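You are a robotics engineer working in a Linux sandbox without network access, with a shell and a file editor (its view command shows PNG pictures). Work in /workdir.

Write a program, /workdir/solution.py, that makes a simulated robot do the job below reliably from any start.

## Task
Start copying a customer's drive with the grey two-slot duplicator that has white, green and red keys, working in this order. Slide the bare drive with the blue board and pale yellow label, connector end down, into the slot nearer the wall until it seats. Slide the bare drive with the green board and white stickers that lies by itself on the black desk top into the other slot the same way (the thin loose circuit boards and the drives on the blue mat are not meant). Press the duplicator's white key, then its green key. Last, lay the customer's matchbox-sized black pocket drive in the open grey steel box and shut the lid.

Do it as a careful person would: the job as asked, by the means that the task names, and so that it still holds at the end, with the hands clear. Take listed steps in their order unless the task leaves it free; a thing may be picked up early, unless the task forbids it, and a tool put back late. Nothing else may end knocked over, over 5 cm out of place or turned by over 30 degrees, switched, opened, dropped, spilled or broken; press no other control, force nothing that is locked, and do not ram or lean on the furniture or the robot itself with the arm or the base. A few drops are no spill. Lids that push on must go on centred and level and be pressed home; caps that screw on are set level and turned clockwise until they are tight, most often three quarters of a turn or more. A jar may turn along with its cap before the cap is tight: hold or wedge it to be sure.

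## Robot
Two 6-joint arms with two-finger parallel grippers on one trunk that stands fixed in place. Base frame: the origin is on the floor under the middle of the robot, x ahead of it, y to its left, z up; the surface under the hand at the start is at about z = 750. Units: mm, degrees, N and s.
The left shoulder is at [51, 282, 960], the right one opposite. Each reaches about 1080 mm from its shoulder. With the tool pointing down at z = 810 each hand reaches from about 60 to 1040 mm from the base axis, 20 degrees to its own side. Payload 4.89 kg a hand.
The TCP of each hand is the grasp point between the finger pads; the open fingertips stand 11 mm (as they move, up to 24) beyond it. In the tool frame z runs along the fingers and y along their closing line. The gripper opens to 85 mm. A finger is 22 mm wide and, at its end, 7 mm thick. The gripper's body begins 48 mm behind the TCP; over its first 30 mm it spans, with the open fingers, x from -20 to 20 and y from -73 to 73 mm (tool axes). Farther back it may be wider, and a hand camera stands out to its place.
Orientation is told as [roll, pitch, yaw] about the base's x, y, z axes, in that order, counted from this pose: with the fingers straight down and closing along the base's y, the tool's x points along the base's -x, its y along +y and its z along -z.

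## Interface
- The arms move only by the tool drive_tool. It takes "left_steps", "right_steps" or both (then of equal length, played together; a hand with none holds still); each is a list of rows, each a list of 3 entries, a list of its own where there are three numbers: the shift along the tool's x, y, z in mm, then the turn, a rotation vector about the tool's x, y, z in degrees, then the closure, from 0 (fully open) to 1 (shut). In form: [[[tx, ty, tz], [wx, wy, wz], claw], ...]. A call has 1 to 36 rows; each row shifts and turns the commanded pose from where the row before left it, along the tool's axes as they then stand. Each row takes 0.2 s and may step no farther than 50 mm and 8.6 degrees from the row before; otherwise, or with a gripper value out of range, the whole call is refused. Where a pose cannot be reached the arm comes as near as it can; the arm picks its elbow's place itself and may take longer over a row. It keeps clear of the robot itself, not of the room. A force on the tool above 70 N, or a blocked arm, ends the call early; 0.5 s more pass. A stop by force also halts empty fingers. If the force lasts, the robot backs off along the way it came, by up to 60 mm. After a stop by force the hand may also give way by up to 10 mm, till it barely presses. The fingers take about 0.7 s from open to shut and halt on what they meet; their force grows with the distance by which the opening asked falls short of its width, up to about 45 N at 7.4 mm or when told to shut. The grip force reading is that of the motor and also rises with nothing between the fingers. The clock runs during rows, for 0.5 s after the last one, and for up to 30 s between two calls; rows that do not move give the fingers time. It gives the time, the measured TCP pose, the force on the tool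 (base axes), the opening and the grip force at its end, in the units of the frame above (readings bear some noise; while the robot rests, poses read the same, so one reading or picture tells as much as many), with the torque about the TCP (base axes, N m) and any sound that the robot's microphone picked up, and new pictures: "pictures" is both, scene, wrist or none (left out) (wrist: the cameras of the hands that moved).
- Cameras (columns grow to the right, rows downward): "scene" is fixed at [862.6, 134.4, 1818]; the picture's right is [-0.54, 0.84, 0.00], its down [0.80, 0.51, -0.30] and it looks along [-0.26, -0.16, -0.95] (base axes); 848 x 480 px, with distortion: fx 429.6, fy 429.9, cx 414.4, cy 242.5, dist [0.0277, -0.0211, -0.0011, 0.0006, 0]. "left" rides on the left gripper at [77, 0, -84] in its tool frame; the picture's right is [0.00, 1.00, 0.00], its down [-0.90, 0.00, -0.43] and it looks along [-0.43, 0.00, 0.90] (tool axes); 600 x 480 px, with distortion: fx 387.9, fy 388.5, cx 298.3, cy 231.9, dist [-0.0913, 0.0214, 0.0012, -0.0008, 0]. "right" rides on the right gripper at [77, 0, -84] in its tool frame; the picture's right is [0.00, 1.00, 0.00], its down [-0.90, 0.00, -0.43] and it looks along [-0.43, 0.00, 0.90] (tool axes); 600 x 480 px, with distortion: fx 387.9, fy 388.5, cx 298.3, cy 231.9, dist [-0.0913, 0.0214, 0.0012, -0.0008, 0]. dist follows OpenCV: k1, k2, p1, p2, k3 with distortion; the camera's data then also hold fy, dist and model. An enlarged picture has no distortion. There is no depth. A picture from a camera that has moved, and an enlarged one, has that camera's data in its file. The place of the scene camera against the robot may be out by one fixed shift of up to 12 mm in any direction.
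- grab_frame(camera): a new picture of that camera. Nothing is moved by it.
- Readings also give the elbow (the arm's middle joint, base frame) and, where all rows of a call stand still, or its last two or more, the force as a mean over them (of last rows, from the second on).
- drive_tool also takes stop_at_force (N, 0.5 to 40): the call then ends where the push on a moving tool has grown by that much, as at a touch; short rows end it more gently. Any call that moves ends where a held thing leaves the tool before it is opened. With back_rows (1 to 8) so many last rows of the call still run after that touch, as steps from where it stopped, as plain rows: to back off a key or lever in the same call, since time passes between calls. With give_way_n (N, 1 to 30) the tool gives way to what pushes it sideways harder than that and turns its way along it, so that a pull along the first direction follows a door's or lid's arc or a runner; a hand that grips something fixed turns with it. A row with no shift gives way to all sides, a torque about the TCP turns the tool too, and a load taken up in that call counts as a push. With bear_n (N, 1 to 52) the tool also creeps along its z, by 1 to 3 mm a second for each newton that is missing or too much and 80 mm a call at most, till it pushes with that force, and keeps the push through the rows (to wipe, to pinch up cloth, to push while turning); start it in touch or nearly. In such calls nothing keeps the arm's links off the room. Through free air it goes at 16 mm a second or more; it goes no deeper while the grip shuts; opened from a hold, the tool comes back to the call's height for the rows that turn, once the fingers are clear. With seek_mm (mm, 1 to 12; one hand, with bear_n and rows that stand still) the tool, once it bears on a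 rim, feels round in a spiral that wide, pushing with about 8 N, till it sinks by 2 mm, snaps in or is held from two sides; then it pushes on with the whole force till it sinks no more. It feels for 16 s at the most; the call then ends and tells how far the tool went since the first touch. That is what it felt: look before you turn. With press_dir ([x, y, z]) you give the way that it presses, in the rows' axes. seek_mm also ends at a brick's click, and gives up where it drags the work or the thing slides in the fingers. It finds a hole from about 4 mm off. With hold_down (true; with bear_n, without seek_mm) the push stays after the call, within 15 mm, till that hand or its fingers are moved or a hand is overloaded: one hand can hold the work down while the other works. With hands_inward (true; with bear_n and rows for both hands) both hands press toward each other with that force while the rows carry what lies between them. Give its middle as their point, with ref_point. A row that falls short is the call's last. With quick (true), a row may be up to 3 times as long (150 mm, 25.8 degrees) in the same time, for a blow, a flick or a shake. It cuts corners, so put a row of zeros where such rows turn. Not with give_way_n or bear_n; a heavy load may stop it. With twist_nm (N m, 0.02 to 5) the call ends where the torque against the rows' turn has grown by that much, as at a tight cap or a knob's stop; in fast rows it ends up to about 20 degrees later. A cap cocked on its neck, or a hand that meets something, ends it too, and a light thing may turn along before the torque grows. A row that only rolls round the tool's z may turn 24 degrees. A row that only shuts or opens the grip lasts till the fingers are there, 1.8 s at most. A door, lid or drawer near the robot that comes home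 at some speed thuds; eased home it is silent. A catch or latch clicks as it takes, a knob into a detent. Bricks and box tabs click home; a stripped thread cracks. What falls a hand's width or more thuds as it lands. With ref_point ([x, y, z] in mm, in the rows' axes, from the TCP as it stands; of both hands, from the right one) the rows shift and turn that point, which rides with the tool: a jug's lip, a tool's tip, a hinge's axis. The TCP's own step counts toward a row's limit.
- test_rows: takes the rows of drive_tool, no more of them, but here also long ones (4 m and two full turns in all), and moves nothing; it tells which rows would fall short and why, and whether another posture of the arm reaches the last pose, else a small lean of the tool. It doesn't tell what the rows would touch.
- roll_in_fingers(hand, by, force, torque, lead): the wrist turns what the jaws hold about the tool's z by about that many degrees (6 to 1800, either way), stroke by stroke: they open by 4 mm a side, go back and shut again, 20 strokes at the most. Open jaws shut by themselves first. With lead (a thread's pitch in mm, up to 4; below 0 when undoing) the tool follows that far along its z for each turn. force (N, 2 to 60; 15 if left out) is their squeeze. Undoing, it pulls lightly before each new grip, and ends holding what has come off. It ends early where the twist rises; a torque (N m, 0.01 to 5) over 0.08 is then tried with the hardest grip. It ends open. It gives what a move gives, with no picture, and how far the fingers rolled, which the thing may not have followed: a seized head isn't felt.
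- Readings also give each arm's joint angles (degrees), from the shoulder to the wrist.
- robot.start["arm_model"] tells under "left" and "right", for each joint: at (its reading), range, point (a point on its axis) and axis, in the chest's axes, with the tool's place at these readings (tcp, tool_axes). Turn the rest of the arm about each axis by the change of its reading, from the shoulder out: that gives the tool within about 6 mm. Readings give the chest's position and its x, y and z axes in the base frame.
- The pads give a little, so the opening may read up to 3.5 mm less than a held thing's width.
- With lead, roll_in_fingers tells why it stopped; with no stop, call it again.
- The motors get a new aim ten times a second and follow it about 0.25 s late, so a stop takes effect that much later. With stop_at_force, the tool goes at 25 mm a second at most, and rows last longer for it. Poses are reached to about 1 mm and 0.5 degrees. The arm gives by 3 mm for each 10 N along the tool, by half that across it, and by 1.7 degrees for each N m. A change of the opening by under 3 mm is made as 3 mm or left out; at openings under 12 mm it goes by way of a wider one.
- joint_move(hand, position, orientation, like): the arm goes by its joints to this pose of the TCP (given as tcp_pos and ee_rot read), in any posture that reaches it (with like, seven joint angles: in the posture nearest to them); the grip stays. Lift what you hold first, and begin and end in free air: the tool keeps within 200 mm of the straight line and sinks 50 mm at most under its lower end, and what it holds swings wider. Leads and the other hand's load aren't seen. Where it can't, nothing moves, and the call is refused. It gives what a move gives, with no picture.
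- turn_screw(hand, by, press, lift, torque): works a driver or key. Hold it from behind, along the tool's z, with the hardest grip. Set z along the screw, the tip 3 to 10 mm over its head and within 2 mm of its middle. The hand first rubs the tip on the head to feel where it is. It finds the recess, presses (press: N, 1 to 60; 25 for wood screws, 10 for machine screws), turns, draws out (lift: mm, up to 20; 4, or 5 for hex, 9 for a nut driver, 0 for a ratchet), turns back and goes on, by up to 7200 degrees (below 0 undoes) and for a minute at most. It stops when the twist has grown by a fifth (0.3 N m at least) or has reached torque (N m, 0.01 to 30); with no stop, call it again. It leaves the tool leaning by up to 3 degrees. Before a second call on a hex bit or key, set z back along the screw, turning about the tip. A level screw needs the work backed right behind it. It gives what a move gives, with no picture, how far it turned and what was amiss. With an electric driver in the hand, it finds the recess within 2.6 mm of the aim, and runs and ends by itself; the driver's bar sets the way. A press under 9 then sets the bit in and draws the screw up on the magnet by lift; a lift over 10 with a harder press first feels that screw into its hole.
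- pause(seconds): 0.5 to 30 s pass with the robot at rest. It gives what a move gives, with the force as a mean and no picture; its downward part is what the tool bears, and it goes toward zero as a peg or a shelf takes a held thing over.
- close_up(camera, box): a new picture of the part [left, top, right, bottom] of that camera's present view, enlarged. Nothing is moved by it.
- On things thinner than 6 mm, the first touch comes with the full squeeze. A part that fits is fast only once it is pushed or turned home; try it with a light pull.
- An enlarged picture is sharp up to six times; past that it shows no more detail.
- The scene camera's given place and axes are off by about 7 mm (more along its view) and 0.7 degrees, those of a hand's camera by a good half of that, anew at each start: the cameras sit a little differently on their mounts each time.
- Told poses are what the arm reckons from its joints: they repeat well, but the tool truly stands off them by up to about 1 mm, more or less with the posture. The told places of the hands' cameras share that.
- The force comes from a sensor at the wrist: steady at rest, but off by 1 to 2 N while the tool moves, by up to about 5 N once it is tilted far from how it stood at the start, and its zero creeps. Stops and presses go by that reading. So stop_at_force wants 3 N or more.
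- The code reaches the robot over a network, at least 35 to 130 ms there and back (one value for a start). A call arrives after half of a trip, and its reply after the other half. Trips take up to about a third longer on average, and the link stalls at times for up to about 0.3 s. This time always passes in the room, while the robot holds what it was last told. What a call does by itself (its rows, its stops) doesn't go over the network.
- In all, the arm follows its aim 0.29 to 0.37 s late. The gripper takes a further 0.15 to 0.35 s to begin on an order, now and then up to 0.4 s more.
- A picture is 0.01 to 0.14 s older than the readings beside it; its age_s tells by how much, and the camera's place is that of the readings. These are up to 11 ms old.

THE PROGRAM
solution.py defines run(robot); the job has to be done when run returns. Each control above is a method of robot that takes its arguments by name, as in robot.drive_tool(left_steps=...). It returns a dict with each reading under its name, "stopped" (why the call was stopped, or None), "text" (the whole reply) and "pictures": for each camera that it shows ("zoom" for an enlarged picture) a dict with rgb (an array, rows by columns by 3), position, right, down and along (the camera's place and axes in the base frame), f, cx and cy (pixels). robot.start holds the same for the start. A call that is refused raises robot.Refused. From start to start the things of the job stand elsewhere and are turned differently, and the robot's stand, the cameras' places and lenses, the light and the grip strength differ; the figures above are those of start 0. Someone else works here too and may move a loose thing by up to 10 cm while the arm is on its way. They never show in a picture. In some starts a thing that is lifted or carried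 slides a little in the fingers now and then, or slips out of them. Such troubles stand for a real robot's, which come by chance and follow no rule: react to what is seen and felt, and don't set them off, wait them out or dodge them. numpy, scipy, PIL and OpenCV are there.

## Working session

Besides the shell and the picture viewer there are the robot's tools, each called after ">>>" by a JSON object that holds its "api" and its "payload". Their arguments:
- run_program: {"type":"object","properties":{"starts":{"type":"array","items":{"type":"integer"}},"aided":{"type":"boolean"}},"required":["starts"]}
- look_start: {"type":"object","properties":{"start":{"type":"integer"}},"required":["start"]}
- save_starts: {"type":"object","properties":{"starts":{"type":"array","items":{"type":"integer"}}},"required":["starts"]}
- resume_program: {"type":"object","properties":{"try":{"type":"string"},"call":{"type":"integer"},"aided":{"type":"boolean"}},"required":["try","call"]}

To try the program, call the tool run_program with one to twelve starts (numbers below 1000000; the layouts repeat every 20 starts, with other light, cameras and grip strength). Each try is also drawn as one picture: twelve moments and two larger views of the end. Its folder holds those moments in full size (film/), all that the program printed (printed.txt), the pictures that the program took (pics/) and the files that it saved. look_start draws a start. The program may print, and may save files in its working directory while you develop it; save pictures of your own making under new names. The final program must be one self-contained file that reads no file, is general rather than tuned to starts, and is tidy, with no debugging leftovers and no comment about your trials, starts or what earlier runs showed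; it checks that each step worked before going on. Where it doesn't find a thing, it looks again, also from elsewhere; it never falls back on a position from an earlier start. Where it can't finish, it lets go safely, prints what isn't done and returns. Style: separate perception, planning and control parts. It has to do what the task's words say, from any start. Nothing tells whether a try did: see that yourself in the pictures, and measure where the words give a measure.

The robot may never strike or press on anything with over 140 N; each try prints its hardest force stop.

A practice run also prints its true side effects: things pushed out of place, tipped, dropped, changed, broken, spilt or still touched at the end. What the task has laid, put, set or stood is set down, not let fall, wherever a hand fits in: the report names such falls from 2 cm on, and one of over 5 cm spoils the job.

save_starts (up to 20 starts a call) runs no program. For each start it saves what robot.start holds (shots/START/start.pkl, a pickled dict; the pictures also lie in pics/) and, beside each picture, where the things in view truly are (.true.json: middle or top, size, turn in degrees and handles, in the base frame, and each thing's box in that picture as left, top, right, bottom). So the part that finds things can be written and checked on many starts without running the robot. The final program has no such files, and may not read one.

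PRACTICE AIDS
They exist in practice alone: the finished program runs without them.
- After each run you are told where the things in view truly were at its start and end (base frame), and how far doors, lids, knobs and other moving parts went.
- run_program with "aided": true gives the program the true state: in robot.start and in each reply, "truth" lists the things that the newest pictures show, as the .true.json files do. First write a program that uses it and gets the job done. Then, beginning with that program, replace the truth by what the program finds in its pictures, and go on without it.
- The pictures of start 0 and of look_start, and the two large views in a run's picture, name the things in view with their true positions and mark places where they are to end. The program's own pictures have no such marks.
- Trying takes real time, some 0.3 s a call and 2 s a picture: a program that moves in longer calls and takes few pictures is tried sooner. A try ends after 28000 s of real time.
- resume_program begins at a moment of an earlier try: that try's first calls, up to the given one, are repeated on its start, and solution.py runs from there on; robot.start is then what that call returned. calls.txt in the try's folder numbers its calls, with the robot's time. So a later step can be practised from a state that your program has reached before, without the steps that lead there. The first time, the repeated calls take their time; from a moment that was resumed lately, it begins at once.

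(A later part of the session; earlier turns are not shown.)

```bash
cd /workdir; cat src/c_shape.py
```

```text
def to_lab(rgb):
    return cv2.cvtColor(np.float32([[rgb]]) / 255, cv2.COLOR_RGB2Lab)[0, 0]


def oblong(x0, x1, y0, y1, z0=0.0, z1=None):
    """Corners, counterclockwise; the side at x0 lies at height z0, that at x1 at z1."""
    z1 = z0 if z1 is None else z1
    return [(x0, y0, z0), (x1, y0, z1), (x1, y1, z1), (x0, y1, z0)]


def disc(x, y, radius):
    return [(x + radius * np.cos(a), y + radius * np.sin(a), 0.0) for a in np.arange(12) * np.pi / 6]


def outline(*corners):
    return [(x, y, 0.0) for x, y in corners]


def block(x, y, z):
    """The corners of a block with these ranges."""
    return np.array(list(itertools.product(x, y, z)), float)


def edge_samples(corners, closed=True, spacing=2.5):
    """Points along the sides of a polygon, clear of its corners, and the sides' directions."""
    corners = np.array(corners, float)
    points, directions = [], []
    for start, end in list(zip(corners, np.roll(corners, -1, 0)))[:len(corners) - (not closed)]:
        count = max(1, int(np.linalg.norm(end - start) / spacing) - 1)
        points += [start + (end - start) * (i + 1) / (count + 1) for i in range(count)]
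        directions += [unit(end - start)] * count
    return np.array(points), np.array(directions)


# Points on edges, the edges' directions, and the change of colour from an edge's left to its right.
# A change of zero stands for any change.
Edges = namedtuple("Edges", "points directions contrasts")


def plain_edges(corners, closed=False, spacing=4.0):
    points, directions = edge_samples(corners, closed, spacing)
    return Edges(points, directions, np.zeros_like(points))


def moved_edges(pose, edges):
    return Edges(carry(pose, edges.points), edges.directions @ pose[:3, :3].T, edges.contrasts)


def joined_edges(*parts):
    return Edges(*map(np.concatenate, zip(*parts)))


class Shape:
    """The top face of a thing, painted as coloured patches round its middle.

    Patches have sharp edges, smudges (such as lettering) have none. For the search, grain is the size
    of a cell, and shading that is broader than detail is left out. A thing that can be turned over has
    a second shape as its back.
    """
    FINE = 0.25
    DESK_COLOUR = (75, 75, 77)

    def __init__(self, name, height, half, grain, detail, least_likeness, patches, smudges=(), more_edges=(),
                 back=None):
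        self.name, self.height, self.half = name, height, np.array(half)
        self.grain, self.detail, self.least_likeness = grain, detail, least_likeness
        self.back, self.over = back, shift(z=-height) @ turn(x=180)
        x, y, _ = np.concatenate([corners for _, corners in patches]).T
        self.corners = block((x.min(), x.max()), (y.min(), y.max()), (-height, 0))
        self.length, self.width = np.ptp(x), np.ptp(y)
        painted = self.paint(patches)
        self.edges = joined_edges(*[self.patch_edges(painted, corners) for _, corners in patches], *more_edges)
        painted = self.paint([*patches, *smudges])
        self.spots = lattice(half, grain)
        self.colours = cv2.resize(painted, self.spots.shape[1::-1], interpolation=cv2.INTER_AREA)
        self.template = self.pattern(self.colours)

    def paint(self, patches):
        canvas = np.full(lattice(self.half, self.FINE).shape, to_lab(self.DESK_COLOUR), np.float32)
        for colour, corners in patches:
            cv2.fillPoly(canvas, [self.cells(np.array(corners))], to_lab(colour).tolist())
        return canvas

    def cells(self, points):
        return np.int32((points[:, :2] + self.half) / self.FINE)

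    def patch_edges(self, painted, corners):
        points, directions = edge_samples(corners)
        rightward = 0.6 * np.cross(directions, [0, 0, 1])
        right, left = (painted[tuple(self.cells(points + side * rightward).T[::-1])] for side in (1, -1))
        change = np.linalg.norm(right - left, axis=1)
        contrasts = unit(right - left) * (change > 10)[:, None]
        return Edges(points[change > 4], directions[change > 4], contrasts[change > 4])

    def pattern(self, lab):
        """A flattened picture, reduced to what tells this shape from others under any light."""
        smooth = cv2.GaussianBlur(lab, (0, 0), 0.8)
        relief = smooth[..., 0] - cv2.GaussianBlur(smooth[..., 0], (0, 0), self.detail / self.grain)
        knee = 0.6 * self.detail
        return np.dstack([knee * np.tanh(relief / knee), smooth[..., 1], smooth[..., 2]])

    def face_toward(self, view, pose):
        """The face that the camera sees of the thing at this pose, and that face's pose in the thing's frame."""
        from_behind = (view.pose - pose)[:3, 3] @ pose[:3, 2] < 0
        return (self.back, self.over) if self.back and from_behind else (self, np.eye(4))


BLACK, DARK, WHITE, GOLD = (18, 18, 20), (62, 62, 64), (235, 236, 235), (200, 165, 85)
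CONNECTOR = [(DARK, oblong(44.0, 49.8, -27.0, 19.1)),
             (GOLD, oblong(45.6, 49.8, -8.1, 16.1)), (GOLD, oblong(45.6, 49.8, -24.6, -12.0))]
CONNECTOR_PINS = [((150, 185, 185), oblong(39.6, 43.1, -8.1, 16.1)),
                  ((150, 185, 185), oblong(39.6, 43.1, -24.6, -12.0))]

# A drive's frame: on its board's face, X toward the connector. Both drives have the same kind of cover.
COVER = Shape("drive cover", 9.5, (54, 40), 2.0, 25, 0.7, [
    (WHITE, oblong(-34.8, 49.8, -34.6, 34.6)), ((50, 115, 180), oblong(-49.5, -34.8, -34.6, 34.6))],
    [((130, 165, 205), oblong(-44.5, -38.5, -30, 12)), ((95, 95, 95), oblong(-29.5, -14.5, -30, -2)),
     ((175, 175, 175), oblong(-29.5, -14.5, -2, 12.5)), ((185, 185, 185), oblong(-10.5, -6, -30, 19)),
     ((140, 140, 140), oblong(26.3, 38.8, -24, 24))])
OLD_DRIVE = Shape("blue drive", 9.5, (54, 40), 2.0, 25, 0.7, [
    ((185, 185, 190), oblong(-49.8, 49.8, -35, 35)),
    ((45, 130, 180), oblong(-16.2, 44.9, -33, 33)),
    *CONNECTOR,
    (DARK, oblong(12.1, 29.9, -6.9, 8.9)), (DARK, oblong(15.9, 26, 13.7, 30.5)),
    (DARK, oblong(-8.1, 1.9, 11.4, 21.1)),
    ((220, 205, 145), outline((-35, 25.6), (-26.4, -28), (-9.6, -25.4), (-18.1, 28.2)))], CONNECTOR_PINS, back=COVER)
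NEW_DRIVE = Shape("green drive", 9.5, (54, 40), 2.0, 25, 0.7, [
    ((60, 61, 62), oblong(-49.8, 49.8, -35, 35)),
    ((65, 155, 95), outline((45.9, -33), (45.9, 33), (-47.4, 33), (-47.4, 1.9), (-31.6, -2), (-17.6, -11.7),
                            (-16.4, -22.2), (-8.4, -27.2), (-6.4, -33))),
    *CONNECTOR,
    (WHITE, oblong(2.2, 21.4, 13.4, 26.6)), (WHITE, oblong(-21, -7.8, -2, 32.2)),
    (WHITE, oblong(-48.9, -34.8, -26.6, -6.5)), (WHITE, oblong(24.4, 29, -22.4, -17.9)),
    ((200, 180, 172), disc(7.7, 0, 11.4)), (WHITE, disc(-25.9, -19, 3.5))], CONNECTOR_PINS, back=COVER)

# The pocket drive's frame: on the middle of its body, X toward the plug.
POCKET_BACK = Shape("pocket drive's back", 10.0, (32, 19), 1.0, 8, 0.5, [
    ((28, 28, 30), oblong(-21.4, 21.4, -15, 15)), ((64, 64, 72), oblong(-20.2, 20.2, -13.8, 13.8)),
    ((200, 195, 192), oblong(21.4, 28.2, -2.6, 6, -2))])
POCKET_DRIVE = Shape("pocket drive", 10.0, (32, 19), 1.0, 8, 0.5, [
    ((115, 114, 115), oblong(-21.4, 21.4, -15, 15)),
    ((25, 28, 28), oblong(-19.2, 19.2, -12.9, 12.9)),
    ((68, 72, 78), oblong(-9, 8.2, -9.2, 9.8)),
    ((160, 155, 148), oblong(21.4, 27.6, -6, 2.6, -2))],
    [((115, 98, 80), oblong(-18, -14.2, -10, 11)), ((140, 144, 148), oblong(-2.2, 2, -6, 6.5)),
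     ((50, 70, 58), oblong(-12, -9.5, -12.5, 12.5)), ((42, 60, 50), oblong(10.5, 12.5, -12.5, 8))], back=POCKET_BACK)

# The duplicator's frame: on the middle of its top, X from the keys toward the wall.
FAR_SLOT, NEAR_SLOT, SLOT_DEPTH = 28.0, -6.0, 36.0
KEY_X, KEY_TOP, WHITE_KEY, GREEN_KEY, RED_KEY = -35.0, 3.0, 44.0, 0.0, -44.0
LETTERING = (150, 152, 152)
DUPLICATOR = Shape("duplicator", 58.0, (56, 80), 2.0, 25, 0.7, [
    ((60, 63, 67), oblong(-52, 52, -75, 75)),
    *[(BLACK, oblong(x - 6.2, x + 6.2, -36.6, 36.6)) for x in (FAR_SLOT, NEAR_SLOT)],
    *[(colour, oblong(KEY_X - 7, KEY_X + 7, y - 11, y + 11, 0.5, 2.5))
      for colour, y in ((WHITE, WHITE_KEY), ((55, 170, 90), GREEN_KEY), ((230, 65, 50), RED_KEY))]],
    [*[(LETTERING, oblong(-21.5, -16.5, y - 12, y + 12)) for y in (WHITE_KEY, GREEN_KEY, RED_KEY)],
     *[(LETTERING, oblong(x - 2.5, x + 2.5, 39.5, 70.5)) for x in (FAR_SLOT, NEAR_SLOT)],
     ((110, 112, 114), oblong(9.5, 13.5, -45, 45)), ((115, 125, 135), oblong(40.5, 46.5, -20, 20))])

# The box's frame: in the middle of its rim, X toward the hinge. The lid's frame: on the hinge, X toward the tab.
BOX_FLOOR, HINGE_X, TAB_REACH, LID_OPEN = -27.5, 70.0, 150.0, 110.0
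LID_EDGES = plain_edges(outline((1, 49), (139, 49), (139, 14.5), (TAB_REACH, 14.5),
                                (TAB_REACH, -14.5), (139, -14.5), (139, -49), (1, -49)))


def lid_pose(angle):
    """The lid's frame in the box's."""
    return shift(HINGE_X, 0, 4.5) @ turn(z=180) @ turn(y=-angle)


BOX = Shape("steel box", 30.5, (76, 56), 1.5, 4, 0.45, [
    ((140, 145, 152), oblong(-70, 70, -50, 50)), ((60, 64, 70), oblong(-67.8, 67.8, -47.8, 47.8)),
    ((140, 145, 152), oblong(-68, -59, -20, 20, -2))], more_edges=[moved_edges(lid_pose(LID_OPEN), LID_EDGES)])
SHUT_BOX = Shape("shut box", 37.0, (86, 56), 2.0, 8, 0.7, [
    ((125, 135, 145), oblong(-69, 69, -49, 49)), ((130, 140, 150), oblong(-80, -69, -14.5, 14.5)),
    ((200, 200, 200), disc(-50, 0, 10.2))],
    [((120, 120, 120), disc(-50, 0, 5)), ((165, 170, 178), oblong(-27.5, -23, -35, 36)),
     ((185, 190, 195), oblong(4, 11, -35, 36))])


def edge_responses(view, edges, pose, reach):
    """Edge strength across each edge in view, pixel by pixel up to reach on either side."""
    points = carry(pose, edges.points)
    pixels = view.project(points)
    along = unit(view.project(carry(pose, edges.points + edges.directions)) - pixels)
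    across = np.c_[-along[:, 1], along[:, 0]]
    shown = view.shows(pixels[:, None])[:, 0]
    places = pixels[:, None] + np.arange(-reach - 1, reach + 2)[None, :, None] * across[:, None]
    spread = max(1.0, 0.7 * view.scale(pose[:3, 3]))
    profile = np.mean([view.colours(places + side * spread * along[:, None]) for side in (-1, 0, 1)], axis=0)
    change = profile[:, 2:] - profile[:, :-2]
    strength = np.where(edges.contrasts.any(axis=1)[:, None], np.einsum("ijk,ik->ij", change, edges.contrasts),
                        np.linalg.norm(change * [1, 0.5, 0.5], axis=2))
    return shown, pixels, across, strength


def edge_offsets(view, edges, pose, reach):
    """For each edge point the most likely edge within reach: its offset in pixels and a weight from 0 to 1."""
    shown, pixels, across, strength = edge_responses(view, edges, pose, reach + 1)
    before, middle, after = strength[:, :-2], strength[:, 1:-1], strength[:, 2:]
    offsets = np.arange(-reach, reach + 1)
    peaks = np.where((middle >= before) & (middle >= after), np.maximum(middle, 0), 0)
    best = np.argmax(np.sqrt(peaks) * np.exp(-0.5 * (offsets / reach) ** 2), axis=1)
    before, middle, after, peak = (values[np.arange(len(best)), best] for values in (before, middle, after, peaks))
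    fraction = np.clip(0.5 * (after - before) / np.maximum(2 * middle - before - after, 1e-3), -0.5, 0.5)
    return shown, pixels, across, offsets[best] + fraction, shown * np.clip((peak - 1.5) / 3, 0, 1)


# A fitted pose, the share of the edges in view that were found there, and the share that was in view.
Fit = namedtuple("Fit", "pose support shown")
ON_DESK, FROM_AFAR, ANYHOW = (20, 20, 2, 0.3, 0.3, 10), (20, 20, 10, 0.5, 0.5, 10), (20, 20, 20, 10, 10, 10)


def fit(view, edges, guess, freedom, reach):
    """Draw a model onto the picture's edges. Freedom tells how far each part of a step may stray."""
    pose, scale = guess, view.scale(guess[:3, 3])
    tolerance = max(0.8, 0.5 * scale)
    for shrink in (1, 1, 0.7, 0.5, 0.35, 0.25):
        span = int(np.ceil(max(2 * tolerance, reach * shrink * scale)))
        shown, pixels, across, offsets, weights = edge_offsets(view, edges, pose, span)
        slopes = np.stack([np.sum((view.project(carry(pose @ nudge(0.1 * axis), edges.points)) - pixels) * across, 1)
                           for axis in np.eye(6)], 1) / 0.1
        stiffness = np.diag((3 * tolerance / np.asarray(freedom, float)) ** 2)
        strayed, step = step_between(guess, pose), np.zeros(6)
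        for softness in (span / 2, span / 3, span / 4, span / 4):
            robust = weights / (1 + ((offsets - slopes @ step) / softness) ** 2) ** 2
            step = np.linalg.solve(slopes.T * robust @ slopes + stiffness,
                                   slopes.T * robust @ offsets - stiffness @ strayed)
        pose = pose @ nudge(step)
    found = weights * (np.abs(offsets - slopes @ step) < tolerance)
    return Fit(pose, found.sum() / max(shown.sum(), 1), shown.mean())


def likeness(view, shape, pose):
    """How well the picture's pattern at this pose agrees with the shape's, from -1 to 1."""
    pixels = view.project(carry(pose, shape.spots))
    shown = view.shows(pixels)
    if shown.mean() < 0.15:
        return 0.0
    seen, meant = shape.pattern(view.colours(pixels))[shown], shape.template[shown]
    return float(unit((seen - seen.mean(0)).ravel()) @ unit((meant - meant.mean(0)).ravel()))


def likeliest_near(view, shape, guess):
    """The pose, however tilted, in the guess's neighbourhood at which the picture looks most like the shape."""
    sight = unit((guess - view.pose)[:3, 3])

    def varied(change):
        return shift(*15 * change[0] * sight) @ guess @ nudge(change[1:] @ [[3, 0, 0, 0, 0, 0], [0, 3, 0, 0, 0, 0],
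                                                                            [0, 0, 0, 12, 0, 0], [0, 0, 0, 0, 12, 0],
                                                                            [0, 0, 0, 0, 0, 4]])

    options = {"initial_simplex": np.eye(7, 6) - 0.15, "maxfev": 250}
    return varied(minimize(lambda change: -likeness(view, shape, varied(change)), np.zeros(6),
                           method="Nelder-Mead", options=options).x)


def matches(view, shape, plane, radius, coarseness=1):
    """Scores and poses in a plane, within radius of its origin, where the picture looks like the shape."""
    def shrunk(image, times):
        return cv2.resize(image, None, fx=1 / times, fy=1 / times, interpolation=cv2.INTER_AREA)

    grain = shape.grain * coarseness
    half = grain * np.ceil((radius + np.linalg.norm(shape.half)) / grain)
    flat = shrunk(shape.pattern(shrunk(view.flatten(plane, (half, half), shape.grain / 2), 2)), coarseness)
    template, size = shrunk(shape.template, coarseness), len(flat)
    for yaw in np.linspace(0, 360, int(2.2 * np.linalg.norm(shape.half) / grain), endpoint=False):
        turned = cv2.warpAffine(flat, cv2.getRotationMatrix2D(((size - 1) / 2,) * 2, yaw, 1), (size, size))
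        scores = np.nan_to_num(cv2.matchTemplate(turned, template, cv2.TM_CCOEFF_NORMED), posinf=0)
        peaks = (scores == cv2.dilate(scores, np.ones((9, 9)))) & (scores > 0.15 * coarseness) & (scores < 0.99)
        axes = plane @ turn(z=yaw)
        for row, column in np.argwhere(peaks):
            place = (np.array([column, row]) - (np.array(scores.shape[::-1]) - 1) / 2) * grain
            if np.hypot(*place) < radius:
                yield scores[row, column], axes @ shift(*place)


def best_distinct(view, hits, count):
    """The best scoring poses in view that differ from each other."""
    poses = []
    for _, pose in sorted(hits, key=lambda hit: -hit[0]):
        known = any(np.all(np.less(apart(pose, other), (12, 25))) for other in poses)
        if not known and view.shows(view.project(pose[None, None, :3, 3])).all():
            poses.append(pose)
        if len(poses) == count:
            break
    return poses
```

```bash
cd /workdir; cat src/d_see.py
```

```text
def lies_on_bare_desk(view, shape, pose):
    """Whether the ground round the shape is colourless, as the desk is and the blue mat is not."""
    ring, _ = edge_samples(oblong(*(np.outer(shape.half + 12, [-1, 1]).ravel()), -shape.height))
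    colours = view.colours(view.project(carry(pose, ring))[None])[0]
    return np.median(np.hypot(colours[:, 1], colours[:, 2])) < 20


def confirm(view, shape, guess, freedom=ON_DESK, expected=False):
    """The thing's pose close to the guess, with a score; the pose is None if the thing is not there.

    Less proof is asked where the thing is expected, since such views are close, slanted and partly hidden.
    """
    face, over = shape.face_toward(view, guess)
    rough = fit(view, face.edges, guess @ over, freedom, reach=5.0)
    result = fit(view, face.edges, rough.pose, freedom, reach=2.0)
    alike = likeness(view, face, result.pose)
    sure = alike > face.least_likeness * (0.7 if expected else 1) and result.support > 0.45 and result.shown > 0.25
    return (result.pose @ over if sure else None), alike * result.support * result.shown


def surest(found):
    """The pose with the best score among those that were confirmed, or None."""
    found = [(pose, score) for pose, score in found if pose is not None]
    return max(found, key=lambda entry: entry[1])[0] if found else None


def lies_flat(shape, pose):
    return carry(pose, shape.corners)[:, 2].max() < DESK + shape.height + 4


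def laid_flat(shape, pose):
    """The pose made level on the desk, with the same face up."""
    lying = level([*pose[:2, 3], DESK + shape.height], yaw_of(pose))
    return lying if pose[2, 2] > 0 else lying @ shape.over


def locate(view, shape, middle, radius, freedom=ON_DESK, expected=False):
    """The pose of a thing where it lies face up on the desk within radius of the middle, or None."""
    guesses = best_distinct(view, matches(view, shape, shift(*middle, DESK + shape.height), radius), 6)
    guesses += [guess @ turn(z=180) for guess in guesses[:2]]
    pose = surest(confirm(view, shape, guess, freedom, expected) for guess in guesses
                  if lies_on_bare_desk(view, shape, guess))
    return None if pose is None else laid_flat(shape, pose)


def locate_fallen(view, shape, middle, radius):
    """The pose of a thing that may lie, lean or stand in any way near the middle, or None."""
    centre = shift(*middle, DESK + 30)
    slopes = [np.eye(4)] + [turn(z=heading) @ turn(y=tilt) for tilt in (35, 65, 90) for heading in range(0, 360, 45)]
    planes = [centre @ slope @ shift(z=offset) for slope in slopes for offset in (-90, -55, -20, 15, 50, 85)
              if unit((view.pose - centre)[:3, 3]) @ slope[:3, 2] > 0.5]

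    def may_rest(pose):
        return DESK - 20 < carry(pose, shape.corners)[:, 2].min() < DESK + DUPLICATOR.height + 20

    found = []
    for face, over in ((shape, np.eye(4)), (shape.back, shape.over)):
        hits = [hit for plane in planes for hit in matches(view, face, plane, radius, 2) if may_rest(hit[1])]
        guesses = [likeliest_near(view, face, guess) for guess in best_distinct(view, hits, 12)]
        found += [confirm(view, shape, guess @ over, ANYHOW) for guess in guesses if may_rest(guess)]
    return surest(found)


def locate_drive_near(view, shape, guesses):
    """The pose of a drive that is held or stands in a slot, starting from the most fitting guess, or None."""
    face, over = shape.face_toward(view, guesses[0])
    guess = max(guesses, key=lambda pose: likeness(view, face, pose @ over))
    return confirm(view, shape, guess, (6, 4, 5, 1.5, 6, 1.5), expected=True)[0]


def has_moved(view, shape, pose):
    """Whether enough of a thing's place is in view to tell that its edges are no longer there."""
    result = fit(view, shape.edges, pose, ON_DESK, reach=4.0)
    return result.shown > 0.25 and (result.support < 0.45 or apart(result.pose, pose)[0] > 6)


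def holds_pocket_drive(view, box):
    """Whether something with sharp contrasts, such as the pocket drive, lies on the box's plain floor."""
    lab = view.flatten(box @ shift(z=BOX_FLOOR + 5), (50, 32), 0.5)
    steepness = np.hypot(*np.gradient(cv2.GaussianBlur(lab[..., 0], (0, 0), 1.0)))
    return np.sum(steepness > 2.0) > 1000


def lid_angle(view, box):
    """How far the raised lid stands open, or None if it cannot be made out."""
    def strength(angle):
        shown, _, _, responses = edge_responses(view, LID_EDGES, box @ lid_pose(angle), 2)
        return np.sum(shown * np.minimum(responses.max(axis=1), 8))

    angle = max(np.arange(70, 120, 0.5), key=strength)
    result = fit(view, LID_EDGES, box @ lid_pose(angle), [2, 2, 2, 0.5, 1, 0.5], reach=2.0)
    return angle if result.support > 0.4 and result.shown > 0.5 else None


def word_pattern(lit):
    """The lit part of a mask, brought to one size and blurred, for comparing words."""
    left, top, width, height = cv2.boundingRect(lit)
    word = cv2.resize(np.float32(lit[top:top + height, left:left + width]), (140, 24), interpolation=cv2.INTER_AREA)
    word = cv2.GaussianBlur(word, (0, 0), 2.0)
    return unit((word - word.mean()).ravel())


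def read_display(view, duplicator):
    """The first word on the duplicator's display, or None if it is none of the known ones."""
    lab = view.flatten(duplicator @ shift(-52, 0, -20) @ turn(y=90) @ turn(z=-90), (50, 11), 0.25)
    glow = lab[..., 0] - lab[..., 1]
    lit = np.uint8(glow > max(40, 0.65 * np.percentile(glow, 98)))
    _, _, stats, _ = cv2.connectedComponentsWithStats(lit)
    letters = sorted((left, left + width, height) for left, _, width, height, _ in stats[1:] if height > 20)
    if not letters:
        return None
    ends = [end for (_, end, height), (start, _, _) in zip(letters, letters[1:]) if start - end > 0.3 * height]
    seen = word_pattern(lit[:, letters[0][0]:min([*ends, letters[-1][1]])].copy())
    scores = {word: seen @ word_pattern(cv2.putText(np.zeros((90, 400), np.uint8), word, (10, 70),
                                                    cv2.FONT_HERSHEY_SIMPLEX, 2, 1, 7))
              for word in ("STANDBY", "READY", "CLONING", "CLONED")}
    word = max(scores, key=scores.get)
    return word if scores[word] > 0.4 else None
```

```bash
cd /workdir; cat src/e_plan.py src/f_hand.py
```

```text
# ======================================================================================
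# Planning
# ======================================================================================

FULL_GAP, FINGER_HALF_WIDTH = 85.3, 11.0
CAMERA_PLACE, CAMERA_AXIS = np.array([77.0, 0.0, -84.0]), np.array([-0.43, 0.0, 0.903])
TRAVEL_HEIGHT = 1000.0
POINTING_DOWN = turn(y=180)
DRIVE_WIDTH, DRIVE_OPEN_GAP, DRIVE_GRIP_X, DRIVE_LIFT = 70.0, 81.0, -10.0, 25.0
POCKET_WIDTH, POCKET_OPEN_GAP, POCKET_LIFT = 30.0, 46.0, 46.0
LID_GAP, LID_OVERLAP = 36.0, 14.0

# Places on the desk (x, and y toward the hand's own side) with the yaw, tilt and roll to view them with.
CALIBRATION_LOOKS = ((600, 130, 0, 0, 0), (770, -20, 0, 0, 0), (820, 40, 0, 22, 0), (680, 0, -55, -12, 0),
                     (660, 100, 15, 22, 180), (790, 30, 15, 45, 180))


def tool_axes(yaw=0.0, tilt=0.0, roll=0.0):
    """Fingers that lean by tilt from straight down toward yaw. At roll 0 the camera trails, at 180 it leads."""
    return turn(z=yaw) @ turn(y=-tilt) @ POINTING_DOWN @ turn(z=roll)


def fingertip(gap):
    """How far the fingertips stand beyond the TCP; they move on an arc as they close."""
    return np.sqrt(57.15 ** 2 - (gap / 2 - 4.9) ** 2) - 32.0


def finger_bodies(gap):
    """Corners of the two fingers and their links, in the tool's frame."""
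    for side in (-1, 1):
        yield block((-13, 13), side * (gap / 2 + np.array([0, 11])), (-30, fingertip(gap) + 2))
        yield block((-21, 21), side * (gap / 2 + np.array([0, 35])), (-50, fingertip(gap) - 33))


def hand_balls(gap):
    """Balls (x, y, z, radius) that fill the fingers, the gripper, its camera and the wrist, in the tool's frame."""
    tip = fingertip(gap)
    fingers = [(x, side * (gap / 2 + 3.5), tip - back, 4.5) for x in (-7, 7) for side in (-1, 1) for back in (4, 18)]
    links = [(0, side * (gap / 2 + out), tip - back, radius)
             for side in (-1, 1) for out, back, radius in ((8, 45, 13), (12, 70, 20))]
    body = [(0, 0, -back, 45) for back in range(95, 260, 40)]
    return np.array([*fingers, *links, *body, (*CAMERA_PLACE - 12 * CAMERA_AXIS, 30)])


# A block that the hand has to stay clear of: the pose of its middle, and its half sizes.
Obstacle = namedtuple("Obstacle", "pose half")


def duplicator_obstacles(duplicator, filled_slots):
    drives = [drive_in_slot(duplicator, slot, -SLOT_DEPTH) @ shift(z=-5) for slot in filled_slots]
    return [Obstacle(duplicator @ shift(z=-28), (52, 75, 31)), *[Obstacle(drive, (50, 35, 5)) for drive in drives]]


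def box_obstacles(box):
    walls = [Obstacle(box @ shift(68 * side, 0, -14), (2, 50, 17)) for side in (-1, 1)]
    walls += [Obstacle(box @ shift(0, 48 * side, -14), (70, 2, 17)) for side in (-1, 1)]
    return [*walls, Obstacle(box @ shift(-64, 0, -1), (6, 20, 2)),
            Obstacle(box @ lid_pose(LID_OPEN) @ shift(TAB_REACH / 2), (TAB_REACH / 2, 50, 6))]


def clearance(tool, gap, obstacles):
    """The least distance between the hand and the obstacles."""
    balls = hand_balls(gap)
    beyond = [np.abs(carry(np.linalg.inv(pose) @ tool, balls[:, :3])) - half for pose, half in obstacles]
    return min([np.inf, *(np.min(np.linalg.norm(np.maximum(part, 0), axis=1) - balls[:, 3]) for part in beyond)])


def corner_on(point, tilt, gap, roll=0.0):
    """The tool pose that sets the lowest edge of the leaning fingertips on the origin of the level pose point."""
    return point @ tool_axes(0, tilt) @ shift(-FINGER_HALF_WIDTH * np.sign(tilt), 0, -fingertip(gap)) @ turn(z=roll)


def viewpoint(target, axes, distance):
    """The tool pose from which the camera looks at the target over this distance."""
    return shift(*target) @ axes @ shift(*-(CAMERA_PLACE + distance * CAMERA_AXIS))


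def overlook(target, axes):
    """The tool pose at travel height from which the camera looks at the target."""
    below = viewpoint(target, axes, 0)[2, 3]
    return viewpoint(target, axes, (below - TRAVEL_HEIGHT) / (axes[2, :3] @ CAMERA_AXIS))


def raised(pose, height):
    return shift(z=height) @ pose


def at_height(pose, height):
    return raised(pose, height - pose[2, 3])


def from_above(*poses):
    """The poses, led by a pose at travel height over the first."""
    return [at_height(poses[0], TRAVEL_HEIGHT), *poses]


def line(start, end, stride, angle, long_way=False):
    """Poses along the straight line to the end. The tool's axis swings over directly; it rolls either way round."""
    change = np.linalg.inv(start) @ end
    normal = np.cross([0, 0, 1], change[:3, 2])
    swing = unit(normal) * np.degrees(np.arctan2(np.linalg.norm(normal), change[2, 2]))
    roll = yaw_of(turn(*-swing) @ change)
    roll -= long_way * np.copysign(360, roll)
    count = max(np.linalg.norm(change[:3, 3]) / stride, np.linalg.norm([*swing, roll]) / angle, 1)
    return [start @ shift(*part * change[:3, 3]) @ turn(*part * swing) @ turn(z=part * roll)
            for part in np.linspace(0, 1, int(np.ceil(count)) + 1)[1:]]


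def course(start, goals, stride, angle, long_way=False):
    """The start and the poses that lead through the goals; only the first leg may roll the long way round."""
    poses = [start]
    for leg, goal in enumerate(goals):
        poses += line(poses[-1], goal, stride, angle, long_way and leg == 0)
    return poses


def drive_grasp(drive, gap, tilt, roll=180):
    """Fingertips on the desk on both sides of the drive, leaning by tilt toward its connector."""
    return corner_on(drive @ shift(DRIVE_GRIP_X, 0, -OLD_DRIVE.height), tilt, gap, roll)


def staging_place(duplicator):
    """The pose of a drive that lies before the duplicator, ready to be taken with leaning fingers."""
    return duplicator @ shift(-165, 0, OLD_DRIVE.height - DUPLICATOR.height)


def drive_swings(start, end, pitch):
    """Two series of drive poses, one each way round, that lead low over the desk from one lying pose to another.

    The connector end dips by pitch on the way.
    """
    short = (yaw_of(end) - yaw_of(start) + 180) % 360 - 180
    for yaw in (short, short - np.copysign(360, short)):
        poses = [level(start[:3, 3] + part * (end - start)[:3, 3], yaw_of(start) + part * yaw) @ turn(y=part * pitch)
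                 for part in np.linspace(0, 1, 7)]
        yield [raised(pose, DESK + DRIVE_LIFT - carry(pose, DRIVE_CORNERS)[:, 2].min()) for pose in poses]


def drive_in_slot(duplicator, slot, height):
    """The pose of a drive in line with a slot, board to the front, its connector at this height over the top."""
    return duplicator @ shift(slot - OLD_DRIVE.height / 2, 0, height + DRIVE_HALF_LENGTH) @ turn(y=90) @ turn(x=180)


def slipped_poses(drive):
    """Poses to which a held drive may have slid or pivoted between the finger pads."""
    pivot = shift(DRIVE_GRIP_X, 0, -OLD_DRIVE.height / 2)
    return [drive @ pivot @ turn(y=angle) @ np.linalg.inv(pivot) @ shift(along, 0, across)
            for angle in range(-24, 25, 6) for along in range(-16, 17, 4) for across in (-4, 0, 4)]


def key_touch(duplicator, key):
    return corner_on(duplicator @ shift(KEY_X, key, KEY_TOP), 48, 0)


def pocket_grasp(pocket, gap, roll):
    return corner_on(pocket @ shift(z=-POCKET_DRIVE.height), 0, gap, roll)


def pocket_in_box(box, roll):
    """The tool pose that lays the held pocket drive on the middle of the box's floor."""
    return pocket_grasp(box @ shift(z=BOX_FLOOR + POCKET_DRIVE.height), POCKET_WIDTH, roll)


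def low_approach(tool, box):
    """The tool pose, at the same height and on the way to the box, from which the hand has to climb over the lid."""
    lid = carry(box, (HINGE_X + 25, 0, 0))[:2]
    way = box[:2, 3] - tool[:2, 3]
    for part in np.linspace(0, 1, 50):
        place = tool[:2, 3] + part * way
        if min(np.linalg.norm(place - lid), np.linalg.norm(place - box[:2, 3])) < 190:
            break
    return shift(*part * way) @ tool


def box_lookouts(box):
    """Tool poses from which the camera sees the box with its lid past the fingers, from either side."""
    return [box @ shift(50, side * 31, 255) @ tool_axes(side * 90) for side in (1, -1)]


def lid_cage(box, angle, lean, sideways, roll):
    """The tool pose with the lid's tab loosely between the fingers while the lid stands at this angle.

    The rear finger pushes the lid over; from there on the lid rests on the front finger. The hand
    leans toward the box's front as the lid comes down, by lean in the end, and to the side by sideways.
    """
    tilt = np.interp(angle, [0, 30, 80, LID_OPEN], [lean, lean, 8, -10])
    cant = np.interp(angle, [30, 80], [sideways, 0])
    aside = np.interp(angle, [60, 100], [LID_GAP / 2 - 1, 0])
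    overlap = LID_OVERLAP - FINGER_HALF_WIDTH * abs(np.sin(np.radians(cant)))
    tab = box @ shift(*(lid_pose(angle) @ shift(TAB_REACH))[:3, 3])
    return tab @ tool_axes(0, tilt) @ turn(x=cant) @ shift(-aside, 0, overlap - fingertip(LID_GAP)) @ turn(z=roll)


def lid_stroke(box, angle, lean, sideways, roll):
    """Tool poses along the lid's arc until it is nearly shut, out from under the tab, and away."""
    arc = [lid_cage(box, part, lean, sideways, roll) for part in (*np.linspace(angle, 8, 11), 1.5)]
    free = shift(*-(5 + LID_OVERLAP * np.sin(np.radians(lean))) * box[:3, 0]) @ arc[-1]
    return [*arc, free, raised(shift(*-5 * box[:3, 0]) @ free, 50)]


# ======================================================================================
# Control
# ======================================================================================

class Setback(Exception):
    """Something did not go as planned; the step can be tried anew."""


class NoWay(Setback):
    """The hand lacks the reach or the room for what was planned."""


class Hand:
    """One arm with its gripper and camera."""
    ROWS_PER_CALL = 36

    def __init__(self, robot, side):
        self.robot, self.side = robot, side
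        self.outward = 1 if side == "left" else -1
        self.reading = robot.start
        self.closure = 1 - min(self.gap, FULL_GAP) / FULL_GAP
        self.mount = np.zeros(6)
        self.load_width = self.taken_at = self.lost_at = None

    @property
    def pose(self):
        pose = shift(*self.reading[f"{self.side}_tcp_pos"])
        pose[:3, :3] = Rotation.from_euler("xyz", self.reading[f"{self.side}_ee_rot"], degrees=True).as_matrix()
        return pose @ POINTING_DOWN

    @property
    def gap(self):
        return self.reading[f"{self.side}_finger_gap"]

    # Moving

    def steps(self, poses):
        steps = [step_between(start, end) for start, end in zip(poses, poses[1:])]
        return {f"{self.side}_steps": [[step[:3].tolist(), step[3:].tolist(), float(self.closure)] for step in steps]}

    def play(self, poses, **options):
        """Run through the poses. Tells whether the hand was stopped; raises if its load slips."""
        for first in range(0, len(poses) - 1, self.ROWS_PER_CALL):
            self.reading = self.robot.drive_tool(**self.steps(poses[first:first + self.ROWS_PER_CALL + 1]), **options)
            if self.load_width and abs(self.gap - self.load_width) > 5:
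                self.load_width, self.lost_at = None, self.pose[:2, 3]
                self.hold_still(4)
                self.load_width = self.gap if self.gap > 3 else None
                raise Setback("the load slipped in the fingers")
            if self.reading["stopped"]:
                return True
        return False

    def hold_still(self, rows, **options):
        self.play([self.pose] * (rows + 1), **options)

    def move(self, *goals, stride=40.0, long_way=False):
        """Go through free air; more slowly with a load."""
        stride, angle = (min(stride, 25.0), 6.0) if self.load_width else (stride, 8.0)
        if self.play(course(self.pose, goals, stride, angle, long_way)):
            raise Setback(f"the {self.side} arm was stopped: {self.reading['stopped']}")
        if apart(self.pose, goals[-1])[0] > 15:
            raise Setback(f"the {self.side} arm fell short of its goal")

    def feel(self, *goals, force, stride=5.0):
        """Go until the push on the tool has grown by force, and tell whether it did."""
        return self.play(course(self.pose, goals, stride, 2.0), stop_at_force=force)

    def reaches(self, goals, long_way=False):
        try:
            answer = self.robot.test_rows(**self.steps(course(self.pose, goals, 400.0, 60.0, long_way)))
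        except self.robot.Refused:
            return False
        return "every row is in reach" in answer

    def has_room(self, goals, obstacles, long_way=False):
        return all(clearance(pose, self.gap, obstacles) > 2
                   for pose in course(self.pose, goals, 25.0, 15.0, long_way)[1:])

    def set_out(self, plans, obstacles=()):
        """Go to the first pose of the first plan that has room and is in reach, and return that plan's index."""
        for index, goals in enumerate(plans):
            for long_way in (False, True):
                if self.has_room(goals, obstacles, long_way) and self.reaches(goals, long_way):
                    self.move(goals[0], long_way=long_way)
                    return index
        raise NoWay(f"the {self.side} hand has no way to its goal")

    def rise(self, height=TRAVEL_HEIGHT):
        """Go straight up; toward the robot as well if the arm is too stretched for that."""
        if self.pose[2, 3] < height - 5:
            above = at_height(self.pose, height)
            self.move(above if self.reaches([above]) else shift(x=-100) @ above)

    def park(self):
        self.rise()
        self.set_out([[shift(420, 420 * self.outward, 1120) @ tool_axes()]])

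    # Looking

    def look(self):
        self.hold_still(1, pictures="wrist")
        return self.view()

    def view(self):
        """The picture just taken, with the fingers left out."""
        view = View(self.reading["pictures"][self.side], self.mount)
        for body in finger_bodies(self.gap):
            view.hide(carry(self.pose, body))
        return view

    def calibrate(self):
        """Look at the desk from several sides to learn how the camera really sits on the hand."""
        views = []
        for back in (0, 70):
            for x, y, yaw, tilt, roll in CALIBRATION_LOOKS:
                post = overlook((x - back, y * self.outward, DESK), tool_axes(yaw * self.outward, tilt, roll))
                with suppress(NoWay):
                    self.set_out([[post]])
                    views.append(self.look())
            mount = calibrate_mount(views)
            if mount is not None:
                self.mount = mount
                return
        raise Setback(f"the {self.side} camera could not be calibrated")

    def survey(self, place):
        """A view of a place on the desk from travel height, from well this side of the desk's far edge."""
        self.rise()
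        tilt = np.interp(place[0], [350, 600, 800, 1050], [-15, 0, 0, 18])
        self.set_out([[overlook((*place, DESK), tool_axes(0, tilt + more))] for more in (0, 12, -12, 24)])
        return self.look()

    # Handling things

    def open_to(self, gap):
        self.load_width, self.closure = None, 1 - gap / FULL_GAP
        self.hold_still(3)

    def touch_down(self, goal, early=5.0):
        """Sink until the tool touches about at the goal, and tell how much higher that was."""
        if self.feel(raised(goal, early + 3), force=6):
            raise NoWay(f"something is in the way of the {self.side} hand")
        if not self.feel(raised(goal, -10), force=4, stride=1.0):
            raise Setback(f"the {self.side} hand did not touch where it should")
        return self.pose[2, 3] - goal[2, 3]

    def pick(self, open_grasp, shut_grasp, width):
        """Feel for the ground beside a thing with the open fingers, and grip it just above."""
        above = self.touch_down(open_grasp)
        if above > 4:
            raise NoWay("the fingers did not get down beside the thing")
        self.move(raised(shut_grasp, above + 3))
        self.move(raised(shut_grasp, above + 0.7))
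        self.taken_at, self.closure = self.pose, 1.0
        self.hold_still(5)
        if abs(self.gap - width) > 4:
            caught = self.gap
            self.let_go()
            raise Setback(f"the fingers closed to {caught:.0f} mm, not to {width:.0f}")
        self.load_width = self.gap

    def let_go(self):
        """Open just wide enough and draw back along the fingers."""
        self.open_to(min(self.gap + 14, FULL_GAP))
        self.move(self.pose @ shift(z=-45), stride=10.0)

    def put_back(self):
        """Set the load down where it was taken."""
        self.rise()
        self.set_out([from_above(self.taken_at), [raised(self.taken_at, 120), self.taken_at]])
        self.move(raised(self.taken_at, 120))
        self.feel(raised(self.taken_at, -5), force=4, stride=3.0)
        self.let_go()

    def drag(self, touch, way):
        """Set the shut fingertips lightly on a flat thing and slide it by way."""
        self.touch_down(touch, early=20.0)
        self.hold_still(6, bear_n=6)
        self.play(course(self.pose, [shift(*way) @ self.pose], 3.0, 2.0), bear_n=6)
        self.move(raised(self.pose, 30), stride=10.0)
```

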